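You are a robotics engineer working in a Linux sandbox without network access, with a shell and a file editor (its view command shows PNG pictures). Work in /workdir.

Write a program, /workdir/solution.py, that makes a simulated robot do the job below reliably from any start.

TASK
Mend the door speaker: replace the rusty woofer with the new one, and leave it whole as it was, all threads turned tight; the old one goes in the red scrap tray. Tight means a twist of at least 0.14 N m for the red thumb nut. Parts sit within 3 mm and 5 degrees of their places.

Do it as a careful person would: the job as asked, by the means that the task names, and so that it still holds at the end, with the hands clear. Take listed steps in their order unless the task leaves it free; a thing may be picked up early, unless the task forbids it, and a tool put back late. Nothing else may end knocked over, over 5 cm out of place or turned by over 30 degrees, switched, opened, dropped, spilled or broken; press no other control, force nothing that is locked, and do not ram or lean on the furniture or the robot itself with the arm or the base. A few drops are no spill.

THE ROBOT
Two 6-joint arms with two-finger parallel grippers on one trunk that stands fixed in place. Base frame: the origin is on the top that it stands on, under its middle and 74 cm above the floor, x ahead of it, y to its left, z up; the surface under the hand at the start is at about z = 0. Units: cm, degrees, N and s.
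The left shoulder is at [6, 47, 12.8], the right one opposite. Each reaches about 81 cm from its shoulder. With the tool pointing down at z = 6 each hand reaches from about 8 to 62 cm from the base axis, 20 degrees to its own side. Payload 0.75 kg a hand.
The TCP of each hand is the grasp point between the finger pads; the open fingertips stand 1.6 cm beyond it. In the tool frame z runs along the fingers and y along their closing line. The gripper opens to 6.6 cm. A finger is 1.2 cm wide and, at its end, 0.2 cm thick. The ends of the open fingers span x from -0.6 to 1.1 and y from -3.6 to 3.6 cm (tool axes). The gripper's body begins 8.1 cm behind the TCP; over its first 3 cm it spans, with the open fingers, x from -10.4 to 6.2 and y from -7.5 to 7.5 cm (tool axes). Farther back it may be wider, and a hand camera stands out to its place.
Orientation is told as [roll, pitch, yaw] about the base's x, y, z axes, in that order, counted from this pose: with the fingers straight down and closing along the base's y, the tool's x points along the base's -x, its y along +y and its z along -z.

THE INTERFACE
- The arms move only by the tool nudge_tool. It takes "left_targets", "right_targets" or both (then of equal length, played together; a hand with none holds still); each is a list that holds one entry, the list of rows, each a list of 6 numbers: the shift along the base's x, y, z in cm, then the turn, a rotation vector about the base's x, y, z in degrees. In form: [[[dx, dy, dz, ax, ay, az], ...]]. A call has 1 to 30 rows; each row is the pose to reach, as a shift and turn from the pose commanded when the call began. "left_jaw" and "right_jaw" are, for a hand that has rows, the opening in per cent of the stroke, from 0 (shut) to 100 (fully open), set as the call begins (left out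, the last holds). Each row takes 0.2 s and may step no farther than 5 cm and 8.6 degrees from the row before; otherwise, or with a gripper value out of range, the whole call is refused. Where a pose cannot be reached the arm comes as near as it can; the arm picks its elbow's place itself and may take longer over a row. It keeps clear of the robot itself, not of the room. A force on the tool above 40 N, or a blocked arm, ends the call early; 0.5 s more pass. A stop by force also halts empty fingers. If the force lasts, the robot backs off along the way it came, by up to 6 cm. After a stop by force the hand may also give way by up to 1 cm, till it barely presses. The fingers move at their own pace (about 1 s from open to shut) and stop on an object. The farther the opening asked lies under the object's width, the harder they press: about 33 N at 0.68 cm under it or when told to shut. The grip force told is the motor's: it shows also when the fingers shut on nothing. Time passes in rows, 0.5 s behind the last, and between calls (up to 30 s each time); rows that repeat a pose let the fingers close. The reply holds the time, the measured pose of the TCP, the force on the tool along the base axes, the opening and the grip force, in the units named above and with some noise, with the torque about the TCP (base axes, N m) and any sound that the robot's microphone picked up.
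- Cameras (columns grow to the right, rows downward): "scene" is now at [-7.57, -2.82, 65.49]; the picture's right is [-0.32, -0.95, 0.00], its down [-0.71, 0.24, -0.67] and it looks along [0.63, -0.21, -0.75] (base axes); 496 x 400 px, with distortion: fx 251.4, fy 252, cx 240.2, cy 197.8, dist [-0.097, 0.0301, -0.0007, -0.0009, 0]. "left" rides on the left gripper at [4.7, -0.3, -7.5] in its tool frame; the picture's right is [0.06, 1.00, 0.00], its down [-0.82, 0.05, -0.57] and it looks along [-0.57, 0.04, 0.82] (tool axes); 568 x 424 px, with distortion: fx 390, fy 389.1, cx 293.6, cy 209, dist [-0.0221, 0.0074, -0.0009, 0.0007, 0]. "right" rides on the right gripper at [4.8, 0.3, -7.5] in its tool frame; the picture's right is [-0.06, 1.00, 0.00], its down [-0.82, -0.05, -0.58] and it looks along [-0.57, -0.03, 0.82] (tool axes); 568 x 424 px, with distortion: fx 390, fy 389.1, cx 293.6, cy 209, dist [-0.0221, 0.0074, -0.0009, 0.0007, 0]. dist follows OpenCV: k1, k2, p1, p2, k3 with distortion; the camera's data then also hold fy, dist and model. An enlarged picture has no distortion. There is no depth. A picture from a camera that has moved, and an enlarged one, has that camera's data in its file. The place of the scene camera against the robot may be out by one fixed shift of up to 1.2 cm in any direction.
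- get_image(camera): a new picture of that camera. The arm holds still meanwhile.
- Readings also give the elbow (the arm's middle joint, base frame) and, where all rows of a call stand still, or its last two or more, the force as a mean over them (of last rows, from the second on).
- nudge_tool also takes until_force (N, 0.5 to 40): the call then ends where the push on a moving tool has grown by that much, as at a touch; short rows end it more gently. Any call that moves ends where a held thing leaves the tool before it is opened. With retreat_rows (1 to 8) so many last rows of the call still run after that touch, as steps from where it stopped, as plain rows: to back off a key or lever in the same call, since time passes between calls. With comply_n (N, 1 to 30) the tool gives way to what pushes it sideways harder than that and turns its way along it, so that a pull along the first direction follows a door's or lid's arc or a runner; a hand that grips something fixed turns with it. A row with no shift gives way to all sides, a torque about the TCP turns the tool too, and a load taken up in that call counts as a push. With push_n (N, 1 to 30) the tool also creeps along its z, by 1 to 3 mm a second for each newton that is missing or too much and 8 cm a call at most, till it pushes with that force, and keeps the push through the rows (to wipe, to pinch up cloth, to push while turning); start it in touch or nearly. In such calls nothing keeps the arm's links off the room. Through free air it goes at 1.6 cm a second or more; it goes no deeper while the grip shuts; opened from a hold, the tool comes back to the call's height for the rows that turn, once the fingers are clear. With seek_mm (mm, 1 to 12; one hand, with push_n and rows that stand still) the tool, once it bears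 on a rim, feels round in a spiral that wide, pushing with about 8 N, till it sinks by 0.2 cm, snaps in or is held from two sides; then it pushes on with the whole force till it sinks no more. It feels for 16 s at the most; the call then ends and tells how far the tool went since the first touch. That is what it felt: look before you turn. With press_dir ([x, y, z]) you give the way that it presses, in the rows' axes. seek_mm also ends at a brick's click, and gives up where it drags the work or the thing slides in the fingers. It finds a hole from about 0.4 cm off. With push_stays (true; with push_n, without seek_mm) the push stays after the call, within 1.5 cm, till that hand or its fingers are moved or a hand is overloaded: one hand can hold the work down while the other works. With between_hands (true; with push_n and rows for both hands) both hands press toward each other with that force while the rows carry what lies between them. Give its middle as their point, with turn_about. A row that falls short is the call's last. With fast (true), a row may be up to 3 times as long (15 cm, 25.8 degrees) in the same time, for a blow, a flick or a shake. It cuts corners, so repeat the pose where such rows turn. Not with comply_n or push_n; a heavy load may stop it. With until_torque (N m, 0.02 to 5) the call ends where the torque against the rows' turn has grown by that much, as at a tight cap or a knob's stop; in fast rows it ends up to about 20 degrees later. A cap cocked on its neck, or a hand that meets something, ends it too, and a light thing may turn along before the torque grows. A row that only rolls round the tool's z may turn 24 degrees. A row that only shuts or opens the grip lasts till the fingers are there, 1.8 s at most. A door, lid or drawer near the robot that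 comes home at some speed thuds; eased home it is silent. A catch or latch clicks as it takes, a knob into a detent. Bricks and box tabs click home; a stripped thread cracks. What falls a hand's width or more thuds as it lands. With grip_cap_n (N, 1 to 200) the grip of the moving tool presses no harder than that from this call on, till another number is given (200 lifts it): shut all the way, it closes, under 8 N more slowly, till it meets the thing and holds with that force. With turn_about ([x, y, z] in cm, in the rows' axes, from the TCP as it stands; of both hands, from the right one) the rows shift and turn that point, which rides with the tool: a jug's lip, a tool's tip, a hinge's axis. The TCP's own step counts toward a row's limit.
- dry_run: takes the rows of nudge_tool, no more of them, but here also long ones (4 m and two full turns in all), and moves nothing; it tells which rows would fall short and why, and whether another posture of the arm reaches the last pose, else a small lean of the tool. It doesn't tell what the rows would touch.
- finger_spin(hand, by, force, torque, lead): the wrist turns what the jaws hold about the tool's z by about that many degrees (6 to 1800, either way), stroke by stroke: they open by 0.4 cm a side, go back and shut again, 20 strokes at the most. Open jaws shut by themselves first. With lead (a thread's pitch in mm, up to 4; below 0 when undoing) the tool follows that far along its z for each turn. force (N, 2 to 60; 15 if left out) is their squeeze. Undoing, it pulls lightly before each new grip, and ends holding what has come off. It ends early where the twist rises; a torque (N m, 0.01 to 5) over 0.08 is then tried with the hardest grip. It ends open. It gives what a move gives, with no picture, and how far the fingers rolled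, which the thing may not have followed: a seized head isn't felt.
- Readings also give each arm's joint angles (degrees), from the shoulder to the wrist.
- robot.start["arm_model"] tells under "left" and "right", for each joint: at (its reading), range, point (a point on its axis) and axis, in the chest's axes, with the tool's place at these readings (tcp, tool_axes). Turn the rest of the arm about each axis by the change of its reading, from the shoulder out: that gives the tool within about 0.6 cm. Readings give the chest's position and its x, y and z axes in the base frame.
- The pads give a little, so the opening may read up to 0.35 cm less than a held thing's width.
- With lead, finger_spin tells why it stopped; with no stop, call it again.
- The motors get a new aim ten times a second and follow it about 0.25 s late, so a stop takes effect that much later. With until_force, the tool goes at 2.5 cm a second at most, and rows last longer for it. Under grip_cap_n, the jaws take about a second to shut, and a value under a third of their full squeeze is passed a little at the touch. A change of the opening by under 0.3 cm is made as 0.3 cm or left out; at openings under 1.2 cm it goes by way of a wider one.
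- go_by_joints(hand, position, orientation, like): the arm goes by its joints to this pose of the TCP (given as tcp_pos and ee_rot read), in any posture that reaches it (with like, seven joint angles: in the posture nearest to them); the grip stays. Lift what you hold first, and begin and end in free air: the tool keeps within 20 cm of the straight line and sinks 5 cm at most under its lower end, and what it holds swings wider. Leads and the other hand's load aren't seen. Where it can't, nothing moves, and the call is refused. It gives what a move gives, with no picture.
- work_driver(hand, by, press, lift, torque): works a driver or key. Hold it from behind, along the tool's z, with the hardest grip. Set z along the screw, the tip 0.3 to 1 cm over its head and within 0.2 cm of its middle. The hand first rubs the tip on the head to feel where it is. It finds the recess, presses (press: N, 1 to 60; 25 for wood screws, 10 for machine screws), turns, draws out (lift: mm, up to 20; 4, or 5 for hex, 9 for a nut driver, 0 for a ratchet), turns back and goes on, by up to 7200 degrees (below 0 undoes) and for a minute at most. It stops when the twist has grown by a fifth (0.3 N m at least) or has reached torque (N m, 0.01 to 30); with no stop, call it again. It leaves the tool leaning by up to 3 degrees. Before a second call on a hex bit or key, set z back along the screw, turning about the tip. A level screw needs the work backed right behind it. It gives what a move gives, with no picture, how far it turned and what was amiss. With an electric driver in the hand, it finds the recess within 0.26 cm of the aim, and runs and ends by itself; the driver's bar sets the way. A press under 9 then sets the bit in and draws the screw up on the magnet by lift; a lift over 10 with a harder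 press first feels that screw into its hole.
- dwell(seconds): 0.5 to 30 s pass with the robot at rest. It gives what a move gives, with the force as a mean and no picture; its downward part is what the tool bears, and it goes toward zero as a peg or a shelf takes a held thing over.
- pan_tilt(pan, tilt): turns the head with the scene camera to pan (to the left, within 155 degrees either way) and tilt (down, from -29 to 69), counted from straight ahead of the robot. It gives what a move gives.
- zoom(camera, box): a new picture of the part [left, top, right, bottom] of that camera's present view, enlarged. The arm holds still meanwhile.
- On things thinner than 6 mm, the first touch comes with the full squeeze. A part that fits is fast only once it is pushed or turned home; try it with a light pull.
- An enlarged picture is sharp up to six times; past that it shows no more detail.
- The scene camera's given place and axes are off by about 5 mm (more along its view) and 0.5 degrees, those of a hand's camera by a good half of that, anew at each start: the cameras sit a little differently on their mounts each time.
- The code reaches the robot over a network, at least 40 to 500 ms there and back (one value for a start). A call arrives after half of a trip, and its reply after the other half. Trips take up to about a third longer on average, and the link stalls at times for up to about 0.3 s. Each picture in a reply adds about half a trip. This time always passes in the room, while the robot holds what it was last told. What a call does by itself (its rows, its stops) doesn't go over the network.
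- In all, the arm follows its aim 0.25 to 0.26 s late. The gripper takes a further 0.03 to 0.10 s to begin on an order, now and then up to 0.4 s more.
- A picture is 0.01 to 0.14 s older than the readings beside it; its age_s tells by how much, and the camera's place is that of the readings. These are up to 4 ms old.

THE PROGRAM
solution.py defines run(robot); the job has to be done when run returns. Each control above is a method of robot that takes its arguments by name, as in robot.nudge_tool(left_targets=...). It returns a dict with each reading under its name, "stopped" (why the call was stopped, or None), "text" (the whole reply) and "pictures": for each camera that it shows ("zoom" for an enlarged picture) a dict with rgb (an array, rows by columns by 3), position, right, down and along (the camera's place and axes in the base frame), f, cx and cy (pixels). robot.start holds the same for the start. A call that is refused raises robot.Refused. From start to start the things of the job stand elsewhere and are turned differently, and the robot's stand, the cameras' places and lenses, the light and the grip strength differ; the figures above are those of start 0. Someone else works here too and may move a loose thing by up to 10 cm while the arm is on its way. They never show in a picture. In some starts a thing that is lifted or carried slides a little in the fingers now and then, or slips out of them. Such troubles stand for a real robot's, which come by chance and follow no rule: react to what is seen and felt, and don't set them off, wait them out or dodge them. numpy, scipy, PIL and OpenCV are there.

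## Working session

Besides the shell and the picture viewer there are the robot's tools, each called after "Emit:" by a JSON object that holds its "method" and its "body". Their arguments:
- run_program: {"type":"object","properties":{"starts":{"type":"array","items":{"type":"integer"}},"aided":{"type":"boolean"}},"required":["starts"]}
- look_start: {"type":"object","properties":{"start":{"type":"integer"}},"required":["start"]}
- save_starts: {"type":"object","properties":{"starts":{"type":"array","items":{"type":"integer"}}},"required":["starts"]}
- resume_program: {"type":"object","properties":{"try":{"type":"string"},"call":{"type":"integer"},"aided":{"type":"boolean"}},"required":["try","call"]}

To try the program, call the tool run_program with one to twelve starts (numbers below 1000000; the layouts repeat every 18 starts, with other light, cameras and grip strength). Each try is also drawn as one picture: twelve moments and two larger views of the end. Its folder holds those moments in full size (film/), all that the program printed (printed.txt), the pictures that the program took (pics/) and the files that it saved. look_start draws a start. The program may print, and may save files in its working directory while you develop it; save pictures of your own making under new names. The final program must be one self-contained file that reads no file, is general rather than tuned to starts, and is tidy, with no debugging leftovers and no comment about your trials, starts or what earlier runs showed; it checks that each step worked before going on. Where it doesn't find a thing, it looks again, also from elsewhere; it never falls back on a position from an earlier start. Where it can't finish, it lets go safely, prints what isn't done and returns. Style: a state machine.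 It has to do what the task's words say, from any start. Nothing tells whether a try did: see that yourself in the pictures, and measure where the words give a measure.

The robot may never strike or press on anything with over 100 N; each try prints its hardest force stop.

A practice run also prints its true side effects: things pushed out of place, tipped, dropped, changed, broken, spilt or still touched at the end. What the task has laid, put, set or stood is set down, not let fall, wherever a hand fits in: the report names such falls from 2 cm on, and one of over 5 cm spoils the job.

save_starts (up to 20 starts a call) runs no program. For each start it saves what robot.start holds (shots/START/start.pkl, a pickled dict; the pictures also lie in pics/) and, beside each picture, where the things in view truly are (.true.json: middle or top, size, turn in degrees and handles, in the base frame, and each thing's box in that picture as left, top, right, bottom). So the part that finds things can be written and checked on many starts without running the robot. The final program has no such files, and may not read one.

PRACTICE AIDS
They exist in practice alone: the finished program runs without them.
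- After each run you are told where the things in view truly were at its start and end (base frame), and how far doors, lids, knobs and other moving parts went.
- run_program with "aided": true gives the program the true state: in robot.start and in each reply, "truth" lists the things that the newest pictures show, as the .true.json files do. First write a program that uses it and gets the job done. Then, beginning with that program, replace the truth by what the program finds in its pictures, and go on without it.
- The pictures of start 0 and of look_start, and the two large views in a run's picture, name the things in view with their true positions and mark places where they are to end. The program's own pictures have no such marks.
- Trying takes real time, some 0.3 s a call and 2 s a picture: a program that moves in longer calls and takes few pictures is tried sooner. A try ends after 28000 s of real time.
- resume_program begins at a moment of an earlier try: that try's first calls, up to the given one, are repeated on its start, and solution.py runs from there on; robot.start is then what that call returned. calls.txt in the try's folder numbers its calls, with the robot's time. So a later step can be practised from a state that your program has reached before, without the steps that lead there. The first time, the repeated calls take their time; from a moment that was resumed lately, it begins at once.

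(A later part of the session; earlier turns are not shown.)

```bash
cd /workdir && grep -v "miss\| see " runs/017_start0/out.txt | cut -c1-230 | sed 's/nudge_ r //; s/0\.0, /0,/g'
```

```text
 93 t157.4 {'rows': 2, 'to': [0,0,0,0,0,0.0], 'right_jaw': 46.96969696969697} p [33.33, -21.48, 6.69] [3.5, -0.3, -82.2] F [1.7, 2.4, 3.3] Tz 0.08 w 3.13 0.1 
 94 t158.3 {'rows': 2, 'to': [0.13, 0.32, 0.67, -0.12, 0.07, 0.08]} p [33.37, -21.42, 6.94] [3.2, -0.5, -82.4] F [-6.5, -6.0, -1.9] Tz 0.07 w 3.13 0.1 
 95 t159.4 {'rows': 2, 'to': [-0.02, -0,0.13, -0.21, 0.17, 0.35]} p [33.24, -21.41, 7.04] [2.8, -0.8, -82.0] F [-3.8, -4.8, -1.8] Tz -0.02 w 3.13 0.2 
 96 t160.4 {'rows': 2, 'to': [0.11, -0.14, 0.03, -0.05, 0.07, -0.61]} p [33.3, -21.42, 7.13] [2.9, -0.9, -82.3] F [-4.9, -5.6, -1.2] Tz 0.02 w 3.13 0.2 
REL [-0.01 -0.06  2.7  -0.39 -0.49  1.21] q [ 44.47   8.84 109.98  -2.82  59.39 128.09]
 97 t161.8 {'rows': 4, 'to': [0,0,0,2.39, 0.1, -36.83]} p [33.38, -21.45, 7.22] [2.7, 1.0, -118.9] F [-4.5, -4.0, -0.2] Tz 0.06 w 3.13 0.1 
REL [  0.02   0.03   2.79  -0.42  -0.55 -35.42] q [ 44.28   8.85 109.78  -2.65  59.62 164.45]
NUT [-0.   -0.02  0.03 -0.    0.    0.01] [([33.5, -21.9, 5.8], -91.0, 0)]
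 99 t163.2 {'rows': 2, 'to': [0.05, 0.25, 0.01, 0.32, -0.5, 0.29]} p [33.48, -21.27, 7.26] [2.7, 1.6, -119.1] F [-1.3, -0.6, 0.4] Tz 0.0 w 3.13 0.0 
 100 t164.2 {'rows': 2, 'to': [-0.17, -0.18, -0.01, -0.54, 0.49, -0.01]} p [33.45, -21.4, 7.24] [3.0, 1.1, -119.0] F [0.2, -1.3, -0.1] Tz 0.01 w 3.13 0.1 
 101 t165.2 {'rows': 2, 'to': [-0.08, -0,-0,-0.02, 0.22, 0.2]} p [33.4, -21.4, 7.25] [2.8, 1.0, -119.0] F [0.7, 0.2, -0.3] Tz 0.02 w 3.13 0.0 
REL [ -0.04   0.04   2.84  -0.35  -0.6  -35.5 ] q [ 44.37   8.89 109.66  -2.77  59.68 164.69]
 102 t166.6 {'rows': 2, 'to': [0,0,0,0,0,0.0], 'grip_cap_n': 20, 'right_jaw': 0.0} p [33.41, -21.5, 7.22] [2.8, 0.9, -119.1] F [-2.1, -2.3, -0.2] Tz 0.01 w 2.1 17.5 
REL [  0.06   0.05   2.81  -0.37  -0.7  -35.6 ] q [ 44.26   8.87 109.75  -2.8   59.71 164.7 ]
 103 t171.0 {'rows': 19, 'to': [0,0,0.1, -19.52, -0.26, 329.12]} p [33.38, -21.49, 7.25] [1.8, 2.0, -149.6] F [-1.6, -3.4, 0.0] Tz -0.11 w 2.1 16.9 
REL [  0.05   0.02   2.85  -0.46  -0.89 -66.09] q [  44.21    8.91  109.62   -2.59   59.94 -164.94]
NUT [ 0.   -0.01  0.03 -0.01  0.    0.04] [([33.4, -22.0, 5.9], -121.0, 0)]
 105 t172.6 {'rows': 3, 'to': [0.07, 0.06, 1.62, 1.23, -1.28, -0.04]} p [33.23, -21.54, 7.3] [1.9, 1.6, -149.3] F [5.8, 4.4, -11.3] Tz 0.01 w 2.1 16.8 
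REL [  0.12  -0.12   2.9   -0.56  -1.29 -65.71] q [  44.31    8.85  109.58   -2.57   60.44 -165.16]
 106 t173.9 {'rows': 2, 'to': [0,0,0,0,0,0.0], 'right_jaw': 46.96969696969697} p [33.13, -21.43, 7.75] [1.7, 2.1, -149.4] F [1.9, 2.6, -5.3] Tz -0.01 w 3.1 0.1 
REL [  0.01  -0.22   3.34  -0.51  -0.74 -65.79] q [  44.5     8.16  109.58   -2.49   60.61 -164.92]
 107 t174.9 {'rows': 2, 'to': [-0.06, -0.32, -0.9, 0.26, -0.48, -0.09]} p [33.28, -21.59, 7.25] [1.6, 2.9, -149.5] F [7.5, 7.5, -0.3] Tz -0.05 w 3.1 0.0 
 108 t175.9 {'rows': 2, 'to': [-0.04, 0.17, 0.01, 0.18, -0.2, 0.25]} p [33.32, -21.55, 7.25] [1.6, 3.1, -149.3] F [5.3, 5.1, -1.1] Tz -0.01 w 3.1 0.1 
 109 t176.9 {'rows': 2, 'to': [0.02, 0.02, 0,0.05, -0.05, 0.02]} p [33.32, -21.55, 7.26] [1.6, 3.1, -149.2] F [3.5, 2.8, -2.6] Tz 0.0 w 3.1 0.0 
 110 t177.9 {'rows': 2, 'to': [-0,-0,-0,-0,0.01, -0.06]} p [33.32, -21.54, 7.28] [1.6, 3.2, -149.2] F [5.0, 4.4, -2.6] Tz -0.01 w 3.1 0.0 
REL [  0.13  -0.02   2.85  -0.03   0.35 -65.68] q [  44.26    8.05  110.78   -2.72   58.41 -165.18]
 111 t182.3 {'rows': 19, 'to': [0,0,0,30.99, 10.5, -328.55]} p [33.2, -21.38, 7.24] [3.1, 2.2, -118.7] F [5.5, 6.0, -2.1] Tz 0.02 w 3.1 0.0 
REL [ -0.04  -0.13   2.81   0.24   0.52 -35.21] q [ 44.57   7.98 110.98  -2.74  58.03 164.66]
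NUT [-0.07  0.05  0.23 -0.01  0.    0.67] [([33.3, -22.0, 5.9], -121.0, 0)]
 113 t183.7 {'rows': 2, 'to': [0.14, 0.1, 0.3, 0.02, -0.09, -0.27]} p [33.19, -21.52, 7.35] [3.1, 1.9, -119.4] F [1.7, 0.8, -4.7] Tz 0.0 w 3.1 0.0 
 114 t184.7 {'rows': 2, 'to': [0.05, 0.16, 0.01, 0.39, -0.21, 0.32]} p [33.18, -21.46, 7.36] [3.0, 2.0, -119.5] F [0.5, -0.1, -3.7] Tz 0.02 w 3.1 0.1 
 115 t185.7 {'rows': 2, 'to': [0.02, -0.05, 0,-0.21, -0.11, 0.54]} p [33.39, -21.4, 7.44] [3.5, 2.4, -118.8] F [1.0, 1.1, -5.0] Tz -0.05 w 3.1 0.1 
 116 t186.7 {'rows': 2, 'to': [-0.15, -0.08, -0.02, -0.23, 0.43, 0.07]} p [33.24, -21.49, 7.43] [3.2, 1.9, -118.8] F [-1.0, -0.1, -5.9] Tz 0.03 w 3.1 0.0 
REL [ -0.01   0.07   2.99   0.25   0.2  -34.69] q [ 44.51   7.87 110.71  -2.94  58.67 164.77]
 117 t188.3 {'rows': 2, 'to': [0,0,0,0,0,0.0], 'grip_cap_n': 20, 'right_jaw': 0.0} p [33.27, -21.5, 7.45] [3.3, 1.9, -118.5] F [1.5, 0.6, -0.8] Tz -0.01 w 2.1 17.5 
REL [  0.     0.1    3.01   0.34   0.2  -34.39] q [ 44.51   7.86 110.69  -3.03  58.66 164.52]
 118 t192.7 {'rows': 19, 'to': [0,0,0.1, -30.37, -11.15, 327.93]} p [33.24, -21.53, 7.55] [1.7, 3.2, -149.2] F [-0.4, -1.0, -8.9] Tz -0.01 w 2.1 18.2 
REL [  0.06   0.06   3.11   0.04   0.29 -65.07] q [  44.41    7.74  110.63   -2.83   58.91 -164.99]
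NUT [-0.08  0.05  0.23 -0.01  0.    0.79] [([33.2, -22.0, 6.0], -151.0, 0)]
 120 t194.2 {'rows': 3, 'to': [-0.07, -0.08, 0.8, 0.24, -0.27, -0.04]} p [33.06, -21.59, 7.59] [1.6, 2.8, -149.3] F [4.3, 5.8, -11.5] Tz 0.03 w 2.1 17.8 
REL [  0.09  -0.17   3.18  -0.25  -0.04 -65.01] q [  44.44    7.62  110.69   -2.6    59.34 -164.99]
 121 t195.4 {'rows': 2, 'to': [0,0,0,0,0,0.0], 'right_jaw': 46.96969696969697} p [33.07, -21.57, 8.13] [1.6, 3.2, -149.3] F [0.7, 0.1, -6.0] Tz 0.02 w 3.1 0.1 
REL [  0.08  -0.16   3.72  -0.07   0.34 -64.99] q [  44.5     6.96  110.44   -2.7    59.86 -164.9 ]
 122 t196.6 {'rows': 3, 'to': [0.31, 0.05, -1.86, -1.51, 0.75, 0.2]} p [33.37, -21.47, 7.56] [1.9, 3.4, -149.1] F [-6.2, -7.2, -0.4] Tz 0.01 w 3.1 0.0 
 123 t197.6 {'rows': 2, 'to': [-0.32, -0.3, -0.47, -0.27, 0.51, -0.14]} p [33.41, -21.51, 7.4] [2.0, 3.5, -149.1] F [-3.3, -2.4, 2.0] Tz 0.06 w 3.1 0.0 
 124 t198.7 {'rows': 2, 'to': [-0.13, -0.1, -0.01, -0.28, 0.37, -0.04]} p [33.28, -21.62, 7.27] [2.1, 3.2, -149.1] F [1.3, 1.9, 3.2] Tz 0.0 w 3.1 0.1 
 125 t199.7 {'rows': 2, 'to': [0.31, 0.38, 0.42, 0.59, -0.49, 0.3]} p [33.23, -21.48, 7.34] [1.7, 3.1, -148.7] F [-5.5, -5.0, -0.7] Tz 0.0 w 3.1 0.0 
REL [ -0.01   0.01   2.93  -0.02   0.22 -64.44] q [  44.45    8.02  110.7    -2.78   58.64 -165.46]
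 126 t204.0 {'rows': 19, 'to': [0,0,0,24.18, 4.69, -329.54]} p [33.38, -21.42, 7.43] [3.2, 2.0, -119.0] F [-3.8, -5.1, -0.3] Tz 0.01 w 3.1 0.1 
REL [ -0.08   0.16   3.01   0.27   0.3  -34.75] q [ 44.42   8.07 110.44  -2.91  58.65 164.87]
NUT [-0.17  0.31  0.23 -0.01  0.    1.39] [([33.1, -22.1, 6.0], -151.0, 0)]
REL [ -0.14   0.31   3.02  -0.01   0.4  -34.24] q [ 44.34   7.92 110.63  -2.59  58.65 164.71]
 128 t206.0 {'rows': 2, 'to': [0,0,0,0,0,0.0], 'grip_cap_n': 20, 'right_jaw': 0.0} p [33.26, -21.29, 7.45] [3.2, 1.9, -119.2] F [-3.7, -2.7, 1.0] Tz -0.08 w 2.05 19.1 
REL [ -0.3    0.29   3.04   0.25   0.18 -34.37] q [ 44.72   8.12 110.32  -2.97  58.84 165.39]
 129 t210.4 {'rows': 19, 'to': [0,0,0.1, -24.32, -4.39, 329.46]} p [33.5, -21.39, 7.47] [1.8, 3.5, -149.3] F [-4.9, -5.8, -0.7] Tz -0.07 w 2.04 19.2 
REL [ -0.2    0.53   3.05   0.29   0.52 -64.48] q [  44.37    8.14  110.27   -3.04   58.61 -164.8 ]
NUT [-0.14  0.31  0.23 -0.01  0.    1.39] [([33.1, -22.0, 6.1], 175.0, 0)]
 131 t211.9 {'rows': 3, 'to': [0.16, 0.15, 1.7, 1.44, -1.48, -0.03]} p [33.41, -21.41, 7.61] [1.9, 3.1, -148.9] F [-0.2, 0.6, -12.2] Tz 0.01 w 2.04 18.9 
REL [ -0.14   0.43   3.2    0.19   0.12 -64.06] q [  44.44    8.1   110.     -3.     59.31 -165.18]
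 132 t213.2 {'rows': 2, 'to': [0,0,0,0,0,0.0], 'right_jaw': 46.96969696969697} p [33.53, -21.29, 7.97] [1.8, 3.5, -149.0] F [1.6, 2.4, -4.5] Tz -0.03 w 3.14 0.1 
REL [ -0.27   0.55   3.56   0.28   0.54 -64.14] q [  44.45    7.84  109.6    -2.99   59.57 -165.1 ]
 133 t214.2 {'rows': 2, 'to': [-0.45, -0.44, -0.91, -0.41, 0.46, 0.06]} p [33.16, -21.64, 7.53] [1.7, 3.6, -149.0] F [8.3, 7.6, -1.5] Tz -0.01 w 3.14 0.1 
 134 t215.2 {'rows': 2, 'to': [0.22, 0.21, -0.9, -1.4, 1.39, -0.02]} p [33.23, -21.61, 7.47] [1.9, 3.0, -149.0] F [-6.0, -6.0, -1.1] Tz -0.05 w 3.14 0.1 
 135 t216.2 {'rows': 2, 'to': [0.2, 0.2, 0.02, 0.59, -0.57, 0.05]} p [33.36, -21.5, 7.48] [1.9, 3.1, -149.0] F [-5.7, -5.8, 0.1] Tz 0.0 w 3.14 0.0 
 136 t217.2 {'rows': 2, 'to': [0.01, 0,0,0.01, -0.01, 0.03]} p [33.46, -21.4, 7.48] [1.9, 3.2, -149.0] F [-6.1, -5.8, 0.9] Tz 0.06 w 3.14 0.1 
REL [ -0.15   0.48   3.07   0.25   0.2  -64.17] q [  44.41    8.24  110.1    -3.04   58.99 -165.07]
 137 t221.6 {'rows': 19, 'to': [0,0,0,25.4, 6.33, -329.03]} p [33.54, -21.27, 7.39] [3.3, 2.2, -118.7] F [-1.7, -2.6, 1.7] Tz -0.01 w 3.14 0.0 
REL [ -0.29   0.57   2.98   0.42   0.5  -33.89] q [ 44.42   8.34 110.16  -2.95  58.43 164.6 ]
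NUT [-0.14  0.29  0.23 -0.01  0.    1.36] [([33.1, -22.1, 6.0], 6.0, 0)]
 139 t222.9 {'rows': 2, 'to': [-0.15, -0.26, -0.02, -0.59, 0.57, -0.39]} p [33.4, -21.39, 7.4] [3.1, 1.7, -119.0] F [-2.4, -2.4, 0.2] Tz 0.04 w 3.14 0.1 
 140 t223.9 {'rows': 2, 'to': [-0.14, -0.05, -0.01, -0.18, 0.38, 0.23]} p [33.3, -21.5, 7.39] [3.0, 1.3, -119.0] F [-3.1, -2.6, -0.5] Tz 0.01 w 3.14 0.2 
 141 t225.0 {'rows': 2, 'to': [0.08, 0.11, 0.01, 0.27, -0.27, 0.04]} p [33.36, -21.44, 7.39] [3.0, 1.5, -119.0] F [1.7, 2.2, 2.0] Tz -0.03 w 3.14 0.0 
REL [ -0.12   0.34   2.97  -0.04  -0.13 -34.2 ] q [ 44.39   8.37 110.1   -2.84  59.23 164.78]
 142 t226.6 {'rows': 2, 'to': [0,0,0,0,0,0.0], 'grip_cap_n': 20, 'right_jaw': 0.0} p [33.26, -21.38, 7.37] [2.8, 1.6, -118.9] F [-0.9, 0.2, 1.3] Tz -0.09 w 2.05 17.7 
REL [ -0.18   0.24   2.95  -0.22   0.02 -34.09] q [ 44.45   8.31 110.22  -2.58  59.13 164.61]
 143 t230.9 {'rows': 19, 'to': [0,0,0.1, -23.06, -3.92, 328.78]} p [33.27, -21.53, 7.31] [1.7, 2.5, -149.7] F [-7.2, -6.5, -3.3] Tz -0.04 w 2.06 18.2 
REL [ -0.04   0.25   2.9   -0.28  -0.37 -64.89] q [  44.3     8.39  110.23   -2.64   59.36 -164.71]
NUT [-0.12  0.29  0.22 -0.01  0.    1.38] [([33.1, -22.1, 6.1], -26.0, 0)]
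 145 t232.5 {'rows': 3, 'to': [0.02, 0.01, 1.52, 0.94, -0.98, -0.04]} p [33.09, -21.62, 7.41] [1.8, 1.9, -149.5] F [1.5, 2.4, -12.4] Tz -0.03 w 2.06 18.6 
REL [  0.08   0.08   3.01  -0.46  -0.98 -64.63] q [  44.36    8.32  110.09   -2.56   60.16 -164.91]
 146 t233.7 {'rows': 2, 'to': [0,0,0,0,0,0.0], 'right_jaw': 46.96969696969697} p [33.17, -21.59, 7.87] [1.8, 2.3, -149.5] F [0.3, 0.6, -6.2] Tz -0.01 w 3.06 0.0 
REL [  0.05   0.16   3.46  -0.28  -0.6  -64.62] q [  44.36    7.82  109.8    -2.66   60.57 -164.88]
 147 t234.7 {'rows': 2, 'to': [0.2, -0.11, -0.6, 0.37, -1.14, 0.34]} p [33.51, -21.5, 7.69] [1.8, 3.9, -149.1] F [7.4, 6.9, -1.0] Tz -0.05 w 3.06 0.0 
 148 t235.7 {'rows': 2, 'to': [0.1, 0.15, -0.92, -1.31, 1.51, -0.14]} p [33.54, -21.53, 7.53] [2.0, 3.4, -149.0] F [-6.5, -5.8, -1.7] Tz -0.02 w 3.06 0.0 
 149 t236.7 {'rows': 2, 'to': [-0.29, -0.25, -0.47, -0.22, 0.33, -0.11]} p [33.53, -21.55, 7.34] [2.0, 3.5, -149.0] F [1.2, 1.4, 4.3] Tz 0.0 w 3.06 0.0 
 150 t237.7 {'rows': 2, 'to': [-0.08, -0.04, -0.01, -0.1, 0.21, -0.11]} p [33.51, -21.57, 7.32] [1.9, 3.4, -149.3] F [-1.5, -1.3, 2.0] Tz -0.01 w 3.06 0.1 
REL [  0.04   0.51   2.89   0.38   0.39 -64.52] q [  44.2     8.15  110.58   -3.12   58.41 -164.92]
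 151 t242.1 {'rows': 19, 'to': [0,0,0,20.93, 1.7, -329.25]} p [33.4, -21.64, 7.19] [3.1, 1.6, -119.2] F [-0.8, -1.3, 4.1] Tz 0.01 w 3.06 0.1 
REL [  0.1    0.41   2.77   0.12  -0.06 -34.4 ] q [ 44.17   8.3  110.64  -2.93  58.64 164.82]
NUT [-0.28  0.41  0.22 -0.02  0.    1.84] [([33.0, -22.2, 6.1], -60,0)]
 153 t243.5 {'rows': 2, 'to': [0.32, 0.23, 0.39, 0.21, -0.56, -0.38]} p [33.59, -21.47, 7.33] [3.3, 2.0, -119.5] F [-6.4, -6.6, -1.0] Tz 0.01 w 3.06 0.0 
 154 t244.5 {'rows': 2, 'to': [-0.08, -0,-0.01, -0.03, 0.23, 0.22]} p [33.56, -21.44, 7.35] [3.2, 1.9, -119.5] F [-6.5, -6.0, -2.2] Tz 0.03 w 3.06 0.1 
 155 t245.5 {'rows': 2, 'to': [-0.05, -0.04, -0,-0.13, 0.14, -0.01]} p [33.57, -21.43, 7.35] [3.2, 1.9, -119.5] F [-2.3, -2.6, -0.4] Tz 0.06 w 3.06 0.0 
 156 t246.5 {'rows': 2, 'to': [-0.05, -0.05, -0,-0.15, 0.14, -0.01]} p [33.44, -21.59, 7.33] [3.0, 1.4, -119.5] F [-4.6, -4.3, -1.9] Tz 0.01 w 3.06 0.1 
REL [ -0.12   0.56   2.9   -0.05  -0.25 -34.22] q [ 44.16   8.41 110.17  -2.88  59.23 165.07]
 157 t247.9 {'rows': 2, 'to': [0,0,0,0,0,0.0], 'grip_cap_n': 20, 'right_jaw': 0.0} p [33.21, -21.4, 7.34] [2.8, 1.3, -119.3] F [-7.0, -5.0, 0.1] Tz 0.03 w 2.04 19.3 
REL [ -0.3    0.32   2.92  -0.27  -0.31 -34.01] q [ 44.53   8.42 110.11  -2.69  59.42 165.14]
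 158 t252.3 {'rows': 19, 'to': [0,0,0.1, -21.48, -2.22, 329.43]} p [33.39, -21.55, 7.38] [2.1, 2.5, -149.4] F [-2.7, -1.5, -0.2] Tz -0.02 w 2.02 17.3 
REL [ -0.15   0.5    2.95   0.1   -0.56 -64.12] q [  44.35    8.5   109.94   -3.07   59.63 -164.75]
NUT [-0.28  0.43  0.22 -0.01  0.    2.08] [([33.0, -22.2, 6.2], -95.0, 0)]
 160 t253.8 {'rows': 3, 'to': [0.12, 0.11, 1.64, 1.09, -1.14, -0.05]} p [33.27, -21.64, 7.56] [2.2, 1.8, -149.4] F [-0.8, 1.4, -12.3] Tz 0.0 w 2.02 17.5 
REL [ -0.07   0.4    3.13  -0.15  -1.26 -63.8 ] q [  44.34    8.49  109.54   -2.96   60.74 -164.85]
 161 t255.1 {'rows': 2, 'to': [0,0,0,0,0,0.0], 'right_jaw': 46.96969696969697} p [33.36, -21.63, 8.05] [2.1, 2.5, -149.5] F [2.4, 2.6, -3.4] Tz 0.01 w 3.11 0.2 
REL [ -0.08   0.49   3.61   0.08  -0.56 -63.9 ] q [  44.29    7.78  109.48   -3.04   60.81 -164.77]
 162 t256.0 {'rows': 2, 'to': [-0.1, -0.08, -0.75, 0.55, -0.42, 0.01]} p [33.44, -21.54, 7.54] [1.8, 3.7, -149.4] F [8.0, 7.7, -0.5] Tz 0.0 w 3.11 0.1 
 163 t257.0 {'rows': 2, 'to': [0.14, 0.12, -0.92, -1.42, 1.4, -0.03]} p [33.51, -21.53, 7.45] [1.9, 3.1, -149.4] F [-6.4, -7.2, -1.2] Tz 0.01 w 3.11 0.2 
 164 t258.1 {'rows': 2, 'to': [-0.05, -0.06, -0,-0.16, 0.17, -0.01]} p [33.52, -21.51, 7.46] [1.9, 3.2, -149.4] F [-4.7, -4.6, -0.7] Tz 0.01 w 3.11 0.0 
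 165 t259.1 {'rows': 2, 'to': [0,0,0,0.01, -0.01, 0.0]} p [33.53, -21.5, 7.47] [1.9, 3.2, -149.4] F [-4.3, -5.2, 0.2] Tz 0.02 w 3.11 0.1 
REL [ -0.21   0.67   3.02   0.26   0.19 -63.87] q [  44.24    8.23  110.14   -3.05   58.97 -164.85]
 166 t263.4 {'rows': 19, 'to': [0,0,0,21.89, 2.66, -329.11]} p [33.52, -21.51, 7.41] [3.1, 1.4, -119.0] F [-4.0, -4.2, -1.3] Tz 0.02 w 3.11 0.0 
REL [ -0.21   0.65   2.96   0.05  -0.25 -33.44] q [ 44.21   8.5  109.88  -2.97  59.39 164.65]
NUT [-0.27  0.38  0.21 -0.01  0.    2.05] [([33.1, -22.2, 6.1], 73.0, 0)]
 168 t264.8 {'rows': 2, 'to': [0.17, 0.06, 0.01, 0.14, -0.52, -0.2]} p [33.55, -21.48, 7.43] [3.2, 1.4, -119.3] F [-5.5, -5.8, 0.3] Tz 0.01 w 3.11 0.0 
 169 t265.8 {'rows': 2, 'to': [-0.24, -0.16, -0.02, -0.49, 0.67, 0.19]} p [33.51, -21.48, 7.44] [3.1, 1.3, -119.3] F [-1.4, -1.1, -0.2] Tz 0.03 w 3.11 0.0 
 170 t266.8 {'rows': 2, 'to': [-0.02, -0.02, -0,-0.05, 0.06, -0.0]} p [33.5, -21.49, 7.44] [3.1, 1.3, -119.3] F [-1.4, -1.2, -0.2] Tz 0.01 w 3.11 0.1 
 171 t267.8 {'rows': 2, 'to': [0.01, 0.01, 0,0.03, -0.03, 0.0]} p [33.5, -21.49, 7.44] [3.1, 1.3, -119.3] F [-1.0, -1.0, -0.1] Tz 0.05 w 3.11 0.0 
REL [ -0.21   0.56   2.99   0.01  -0.38 -33.8 ] q [ 44.27   8.53 109.76  -3.01  59.58 165.03]
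 172 t269.2 {'rows': 2, 'to': [0,0,0,0,0,0.0], 'grip_cap_n': 20, 'right_jaw': 0.0} p [33.33, -21.33, 7.42] [2.9, 1.3, -119.2] F [-1.5, 2.7, 0.9] Tz -0.04 w 2.03 17.5 
REL [ -0.37   0.38   2.98  -0.19  -0.35 -33.69] q [ 44.53   8.56 109.76  -2.79  59.61 165.08]
 173 t273.6 {'rows': 19, 'to': [0,0,0.1, -19.71, -0.36, 329.49]} p [33.36, -21.55, 7.45] [2.2, 2.0, -149.4] F [-6.2, -5.7, -0.2] Tz -0.03 w 2.03 17.2 
REL [ -0.17   0.42   3.01  -0.06  -1.09 -63.88] q [  44.37    8.69  109.51   -3.02   60.38 -164.78]
NUT [-0.26  0.39  0.21 -0.02  0.    2.19] [([32.9, -22.2, 6.2], 42.0, 0)]
 175 t275.1 {'rows': 3, 'to': [0.37, 0.36, 1.66, 1.53, -1.57, -0.03]} p [33.65, -21.39, 7.92] [2.4, 2.2, -149.2] F [-4.8, -3.0, -11.0] Tz -0.02 w 2.0 19.1 
REL [ -0.31   0.71   3.49   0.18  -1.   -63.45] q [  44.36    8.72  108.46   -3.27   61.25 -164.91]
=== off call 175 t 275.1 offsets [-2.04  0.2  -0.8   2.74  2.99  4.52] [-0.82  0.02 -0.33  2.16  0.65 -3.78]
 176 t276.3 {'rows': 3, 'to': [0.3, 0.29, 0.63, 0.31, -0.34, -0.03]} p [33.89, -21.24, 8.31] [2.5, 2.6, -149.1] F [-2.8, -1.8, -11.3] Tz 0.02 w 2.02 18.8 
REL [ -0.47   0.94   3.87   0.45  -0.67 -63.34] q [  44.37    8.65  107.74   -3.47   61.67 -164.93]
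NUT [-0.26  0.37  1.13 -0.02  0.    2.19] [([33.4, -22.0, 7.0], 46.0, 3)]
 178 t277.9 {'rows': 3, 'to': [0.08, 0.07, 0.41, 0.16, -0.17, -0.02]} p [33.94, -21.18, 8.54] [2.6, 2.5, -149.2] F [-2.0, -0.1, -13.4] Tz 0.02 w 2.02 19.0 
REL [ -0.53   1.     4.09   0.5   -0.81 -63.43] q [  44.42    8.66  107.23   -3.54   62.3  -164.78]
NUT [-0.26  0.37  1.13 -0.02  0.    2.19] [([33.5, -22.0, 7.3], 46.0, 3)]
 180 t279.5 {'rows': 3, 'to': [0.06, 0.05, 0.27, -0.05, 0.04, -0.03]} p [34.02, -21.1, 8.88] [2.6, 2.5, -149.2] F [-3.3, -3.0, -12.8] Tz 0.01 w 2.02 19.4 
REL [ -0.61   1.07   4.44   0.48  -0.8  -63.4 ] q [  44.42    8.58  106.63   -3.51   62.98 -164.82]
NUT [-0.26  0.37  1.13 -0.02  0.    2.19] [([33.6, -21.9, 7.6], 46.0, 5)]
=== end call 183 t 279.5 offsets [-2.04  0.21 -0.81  2.74  2.99  4.51] [-0.82  0.03 -0.34  2.16  0.66 -3.78]
real 164.414648771286 cpu 4.329008448
```

```bash
cd /workdir; wc -l src/*; cat src/a_geometry.py src/b_shapes.py
```

```text
   72 src/a_geometry.py
  118 src/b_shapes.py
  151 src/c_vision.py
  165 src/d_arm.py
  202 src/e_belief.py
  177 src/f_job.py
   94 src/g_job.py
  979 total
"""Mend the door speaker.

Cover off, thumb nuts off, rusty woofer into the tray, new woofer onto the studs,
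nuts on and tight, cover back on.  The parts are found by laying edge models over the
pictures; one Kalman filter holds their poses together with the errors of the cameras
and of the arms' joints.  Lengths are in cm, angles in degrees.
"""
from collections import Counter, namedtuple

import cv2
import numpy as np
from numpy.linalg import inv, norm, solve
from scipy.spatial import ConvexHull
from scipy.spatial.transform import Rotation


# ---------------------------------------------------------------- poses

def turn(vector):
    return cv2.Rodrigues(np.radians(np.array(vector, float)))[0]


def turn_of(R):
    return Rotation.from_matrix(R).as_rotvec(degrees=True)


def frame(position=(0, 0, 0), R=np.eye(3)):
    T = np.eye(4)
    T[:3, :3], T[:3, 3] = R, position
    return T


def flat(x, y, z, yaw=0):
    return frame((x, y, z), turn((0, 0, yaw)))


def yaw_of(T):
    return np.degrees(np.arctan2(T[1, 0], T[0, 0]))


def tilt_of(T):
    return np.degrees(np.arccos(np.clip(T[2, 2], -1, 1)))


def raised(T, height):
    return flat(0, 0, height) @ T


def twist(change):
    return frame(change[:3], turn(change[3:]))


def gap(goal, T):
    """Shift and turn from T to goal, along the axes that both are given in."""
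    return np.r_[goal[:3, 3] - T[:3, 3], turn_of(goal[:3, :3] @ T[:3, :3].T)]


def put(T, points):
    return np.asarray(points) @ T[:3, :3].T + T[:3, 3]


def unit(v):
    return v / np.maximum(norm(v, axis=-1, keepdims=True), 1e-9)


def adjoint(T):
    """Carries a small shift and turn from the frame T into the frame that T is given in."""
    R = T[:3, :3]
    return np.block([[R, np.radians(np.cross(T[:3, 3], R.T).T)], [0 * R, R]])


DOWN = frame(R=np.diag([-1.0, 1.0, -1.0]))


# ---------------------------------------------------------------- shapes

def box(length, width, x=0, y=0):
    return np.array([[1, -1], [1, 1], [-1, 1], [-1, -1]]) * (length / 2, width / 2) + (x, y)


def disc(radius, x=0, y=0, n=40):
    t = np.arange(n) * 2 * np.pi / n
    return np.c_[np.cos(t), np.sin(t)] * radius * (1 + (np.pi / n) ** 2 / 3) + (x, y)


# How the tone changes on crossing an edge outwards: weights on the steps in
# brightness and in redness, and on their sizes where the sign is unknown.
PLAIN = (0, 0, 0, 0)
DARK = (1.3, 0, 0, 0)
SHADE = (-2, 0, 0, 0)
WOOD = (-0.7, -1.7, 0, 0)
RED = (0, -2, 0, 0)
RUBBER = (0.7, 1.8, 0, 0)
GREY = (0, 0, 0.5, 3.5)
COOL = (0, 2.2, 0, 0)
STEEL = (0.8, 0, 0.3, 3.5)
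RUST = (1, -1.5, 0, 0)
HOLE = (0, 0, 1.5, 3)


class Solid:
    """A convex prism or frustum, with sample points along the edges that can be seen."""

    def __init__(self, low, z0, z1, outline=PLAIN, crease=PLAIN, high=None, spacing=0.3):
        A = np.c_[low, np.full(len(low), z0)]
        B = np.c_[low if high is None else high, np.full(len(low), z1)]
        side, up = unit(np.cross(np.roll(A, -1, 0) - A, B - A)), np.array([0, 0, 1.0])
        self.corners = np.vstack([A, B])
        self.normals = np.vstack([side, up, -up])
        self.levels = np.r_[(side * A).sum(1), z1, -z0]
        rows = []
        for i in range(len(A) if any(outline + crease) else 0):
            j = (i + 1) % len(A)
            for a, b, one, other, inner in ((B[i], B[j], up, side[i], crease),
                                            (A[i], A[j], -up, side[i], PLAIN),
                                            (A[i], B[i], side[i - 1], side[i], PLAIN)):
                n = round(norm(b - a) / spacing + 0.3)
                rows += [np.r_[a + (k + 0.5) / n * (b - a), unit(b - a), one, other, outline, inner]
                         for k in range(n)]
        self.samples = np.array(rows).reshape(-1, 20)

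    def hides(self, eye, points):
        rate = (points - eye) @ self.normals.T
        t = (self.levels - 0.03 - self.normals @ eye) / np.where(rate == 0, 1e-9, rate)
        return np.where(rate < 0, t, 0).max(1).clip(0) < np.where(rate >= 0, t, 1).min(1).clip(None, 1)


BOTH = (1, -1)
STUD = 6.8                # from the baffle's middle
BAFFLE_TOP = 3.1
STUD_TOP = 4.5
FLANGE = 0.3
BOARD_TOP = 1.2
FINGERTIP = 1.6           # beyond the TCP


def woofer(flange, cap):
    return [Solid(disc(5.9, n=72), 0, FLANGE, flange),
            Solid(disc(5.0, n=20), FLANGE, 2.95, high=disc(2.2, n=20)),
            Solid(disc(2.75), 3.25, 4.7), cap]


def finger(k):
    blade = Solid(box(3.21, 1.546, 0.072, k * 1.159), -2.4, FINGERTIP, DARK,
                  high=box(1.0, 0.167, 0.383, k * 0.083), spacing=0.1)
    x, z = blade.samples[:, 0], blade.samples[:, 2]
    blade.samples = blade.samples[(z > -1) | ((x < 0) & (z > -2.39))]
    return [blade]


def finger_hull(k):
    return [Solid(box(4.4, 2.9, 0.5, k * 1.3), -2.4, 1.75, high=box(1.5, 0.5, 0.5, k * 0.1)),
            Solid(box(5.6, 6, 0.15, k * 2.9), -8, -1.7)]


NUT = [Solid(disc(1.08, n=32), 1.46, 2.45, RED, SHADE, spacing=0.2),
       Solid(disc(0.6, n=16), 0, 1.46),
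       Solid(disc(0.26, n=12), 2.449, 2.451, DARK, spacing=0.15)]
SHAPES = {
    'board': [Solid(box(69.8, 27.8), BOARD_TOP - 0.02, BOARD_TOP, COOL, spacing=0.6)],
    'tray': [Solid(box(18.55, 18.55), 0, 2.62, RED, high=box(19, 19), spacing=0.5)],
    'baffle': [Solid(box(21, 16), 1.5, BAFFLE_TOP, WOOD, SHADE)]
              + [Solid(box(2.4, 16, k * 9.3), 0, 1.5) for k in BOTH]
              + [Solid(disc(0.2, k * STUD, n=12), BAFFLE_TOP, STUD_TOP) for k in BOTH]
              + [Solid(box(17.43, 0.25, 0, k * 6.465), BAFFLE_TOP, 3.75, RUBBER) for k in BOTH]
              + [Solid(box(0.25, 13.18, k * 8.59), BAFFLE_TOP, 3.75, RUBBER) for k in BOTH],
    'cover': [Solid(box(18.12, 13.9), 0, 5.8, GREY, SHADE), Solid(box(5.88, 1.33), 5.8, 7.47, DARK)],
    'rusty woofer': woofer(RUST, Solid(disc(2.58), 4.78, 4.8, WOOD)),
    'new woofer': woofer(STEEL, Solid(disc(1.97), 4.83, 4.85, RUBBER, spacing=0.15))
                  + [Solid(disc(0.95, k * STUD, n=24), 0, FLANGE, STEEL, spacing=0.14) for k in BOTH]
                  + [Solid(box(0.8, 1.2, k * 5.9), -0.05, FLANGE + 0.05) for k in BOTH]
                  + [Solid(disc(0.31, k * STUD, n=12), 0.299, 0.301, HOLE, spacing=0.15) for k in BOTH],
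    'right nut': NUT,
    'left nut': NUT,
}
CORNERS = {name: np.vstack([solid.corners for solid in shape]) for name, shape in SHAPES.items()}
FINGERS = {k: finger(k) for k in BOTH}
FINGER_HULLS = {k: finger_hull(k) for k in BOTH}
WRIST_HULL = [Solid(box(12, 15), -24, -8.1)]


def rim(points):
    """The corners of the points' outline, seen from above."""
    return points[ConvexHull(points[:, :2]).vertices, :2]


def outside(outline, points):
    """How far the points lie outside a convex outline; negative inside."""
    sides = ConvexHull(outline).equations
    return (points[..., :2] @ sides[:, :2].T + sides[:, 2]).max(-1)
```

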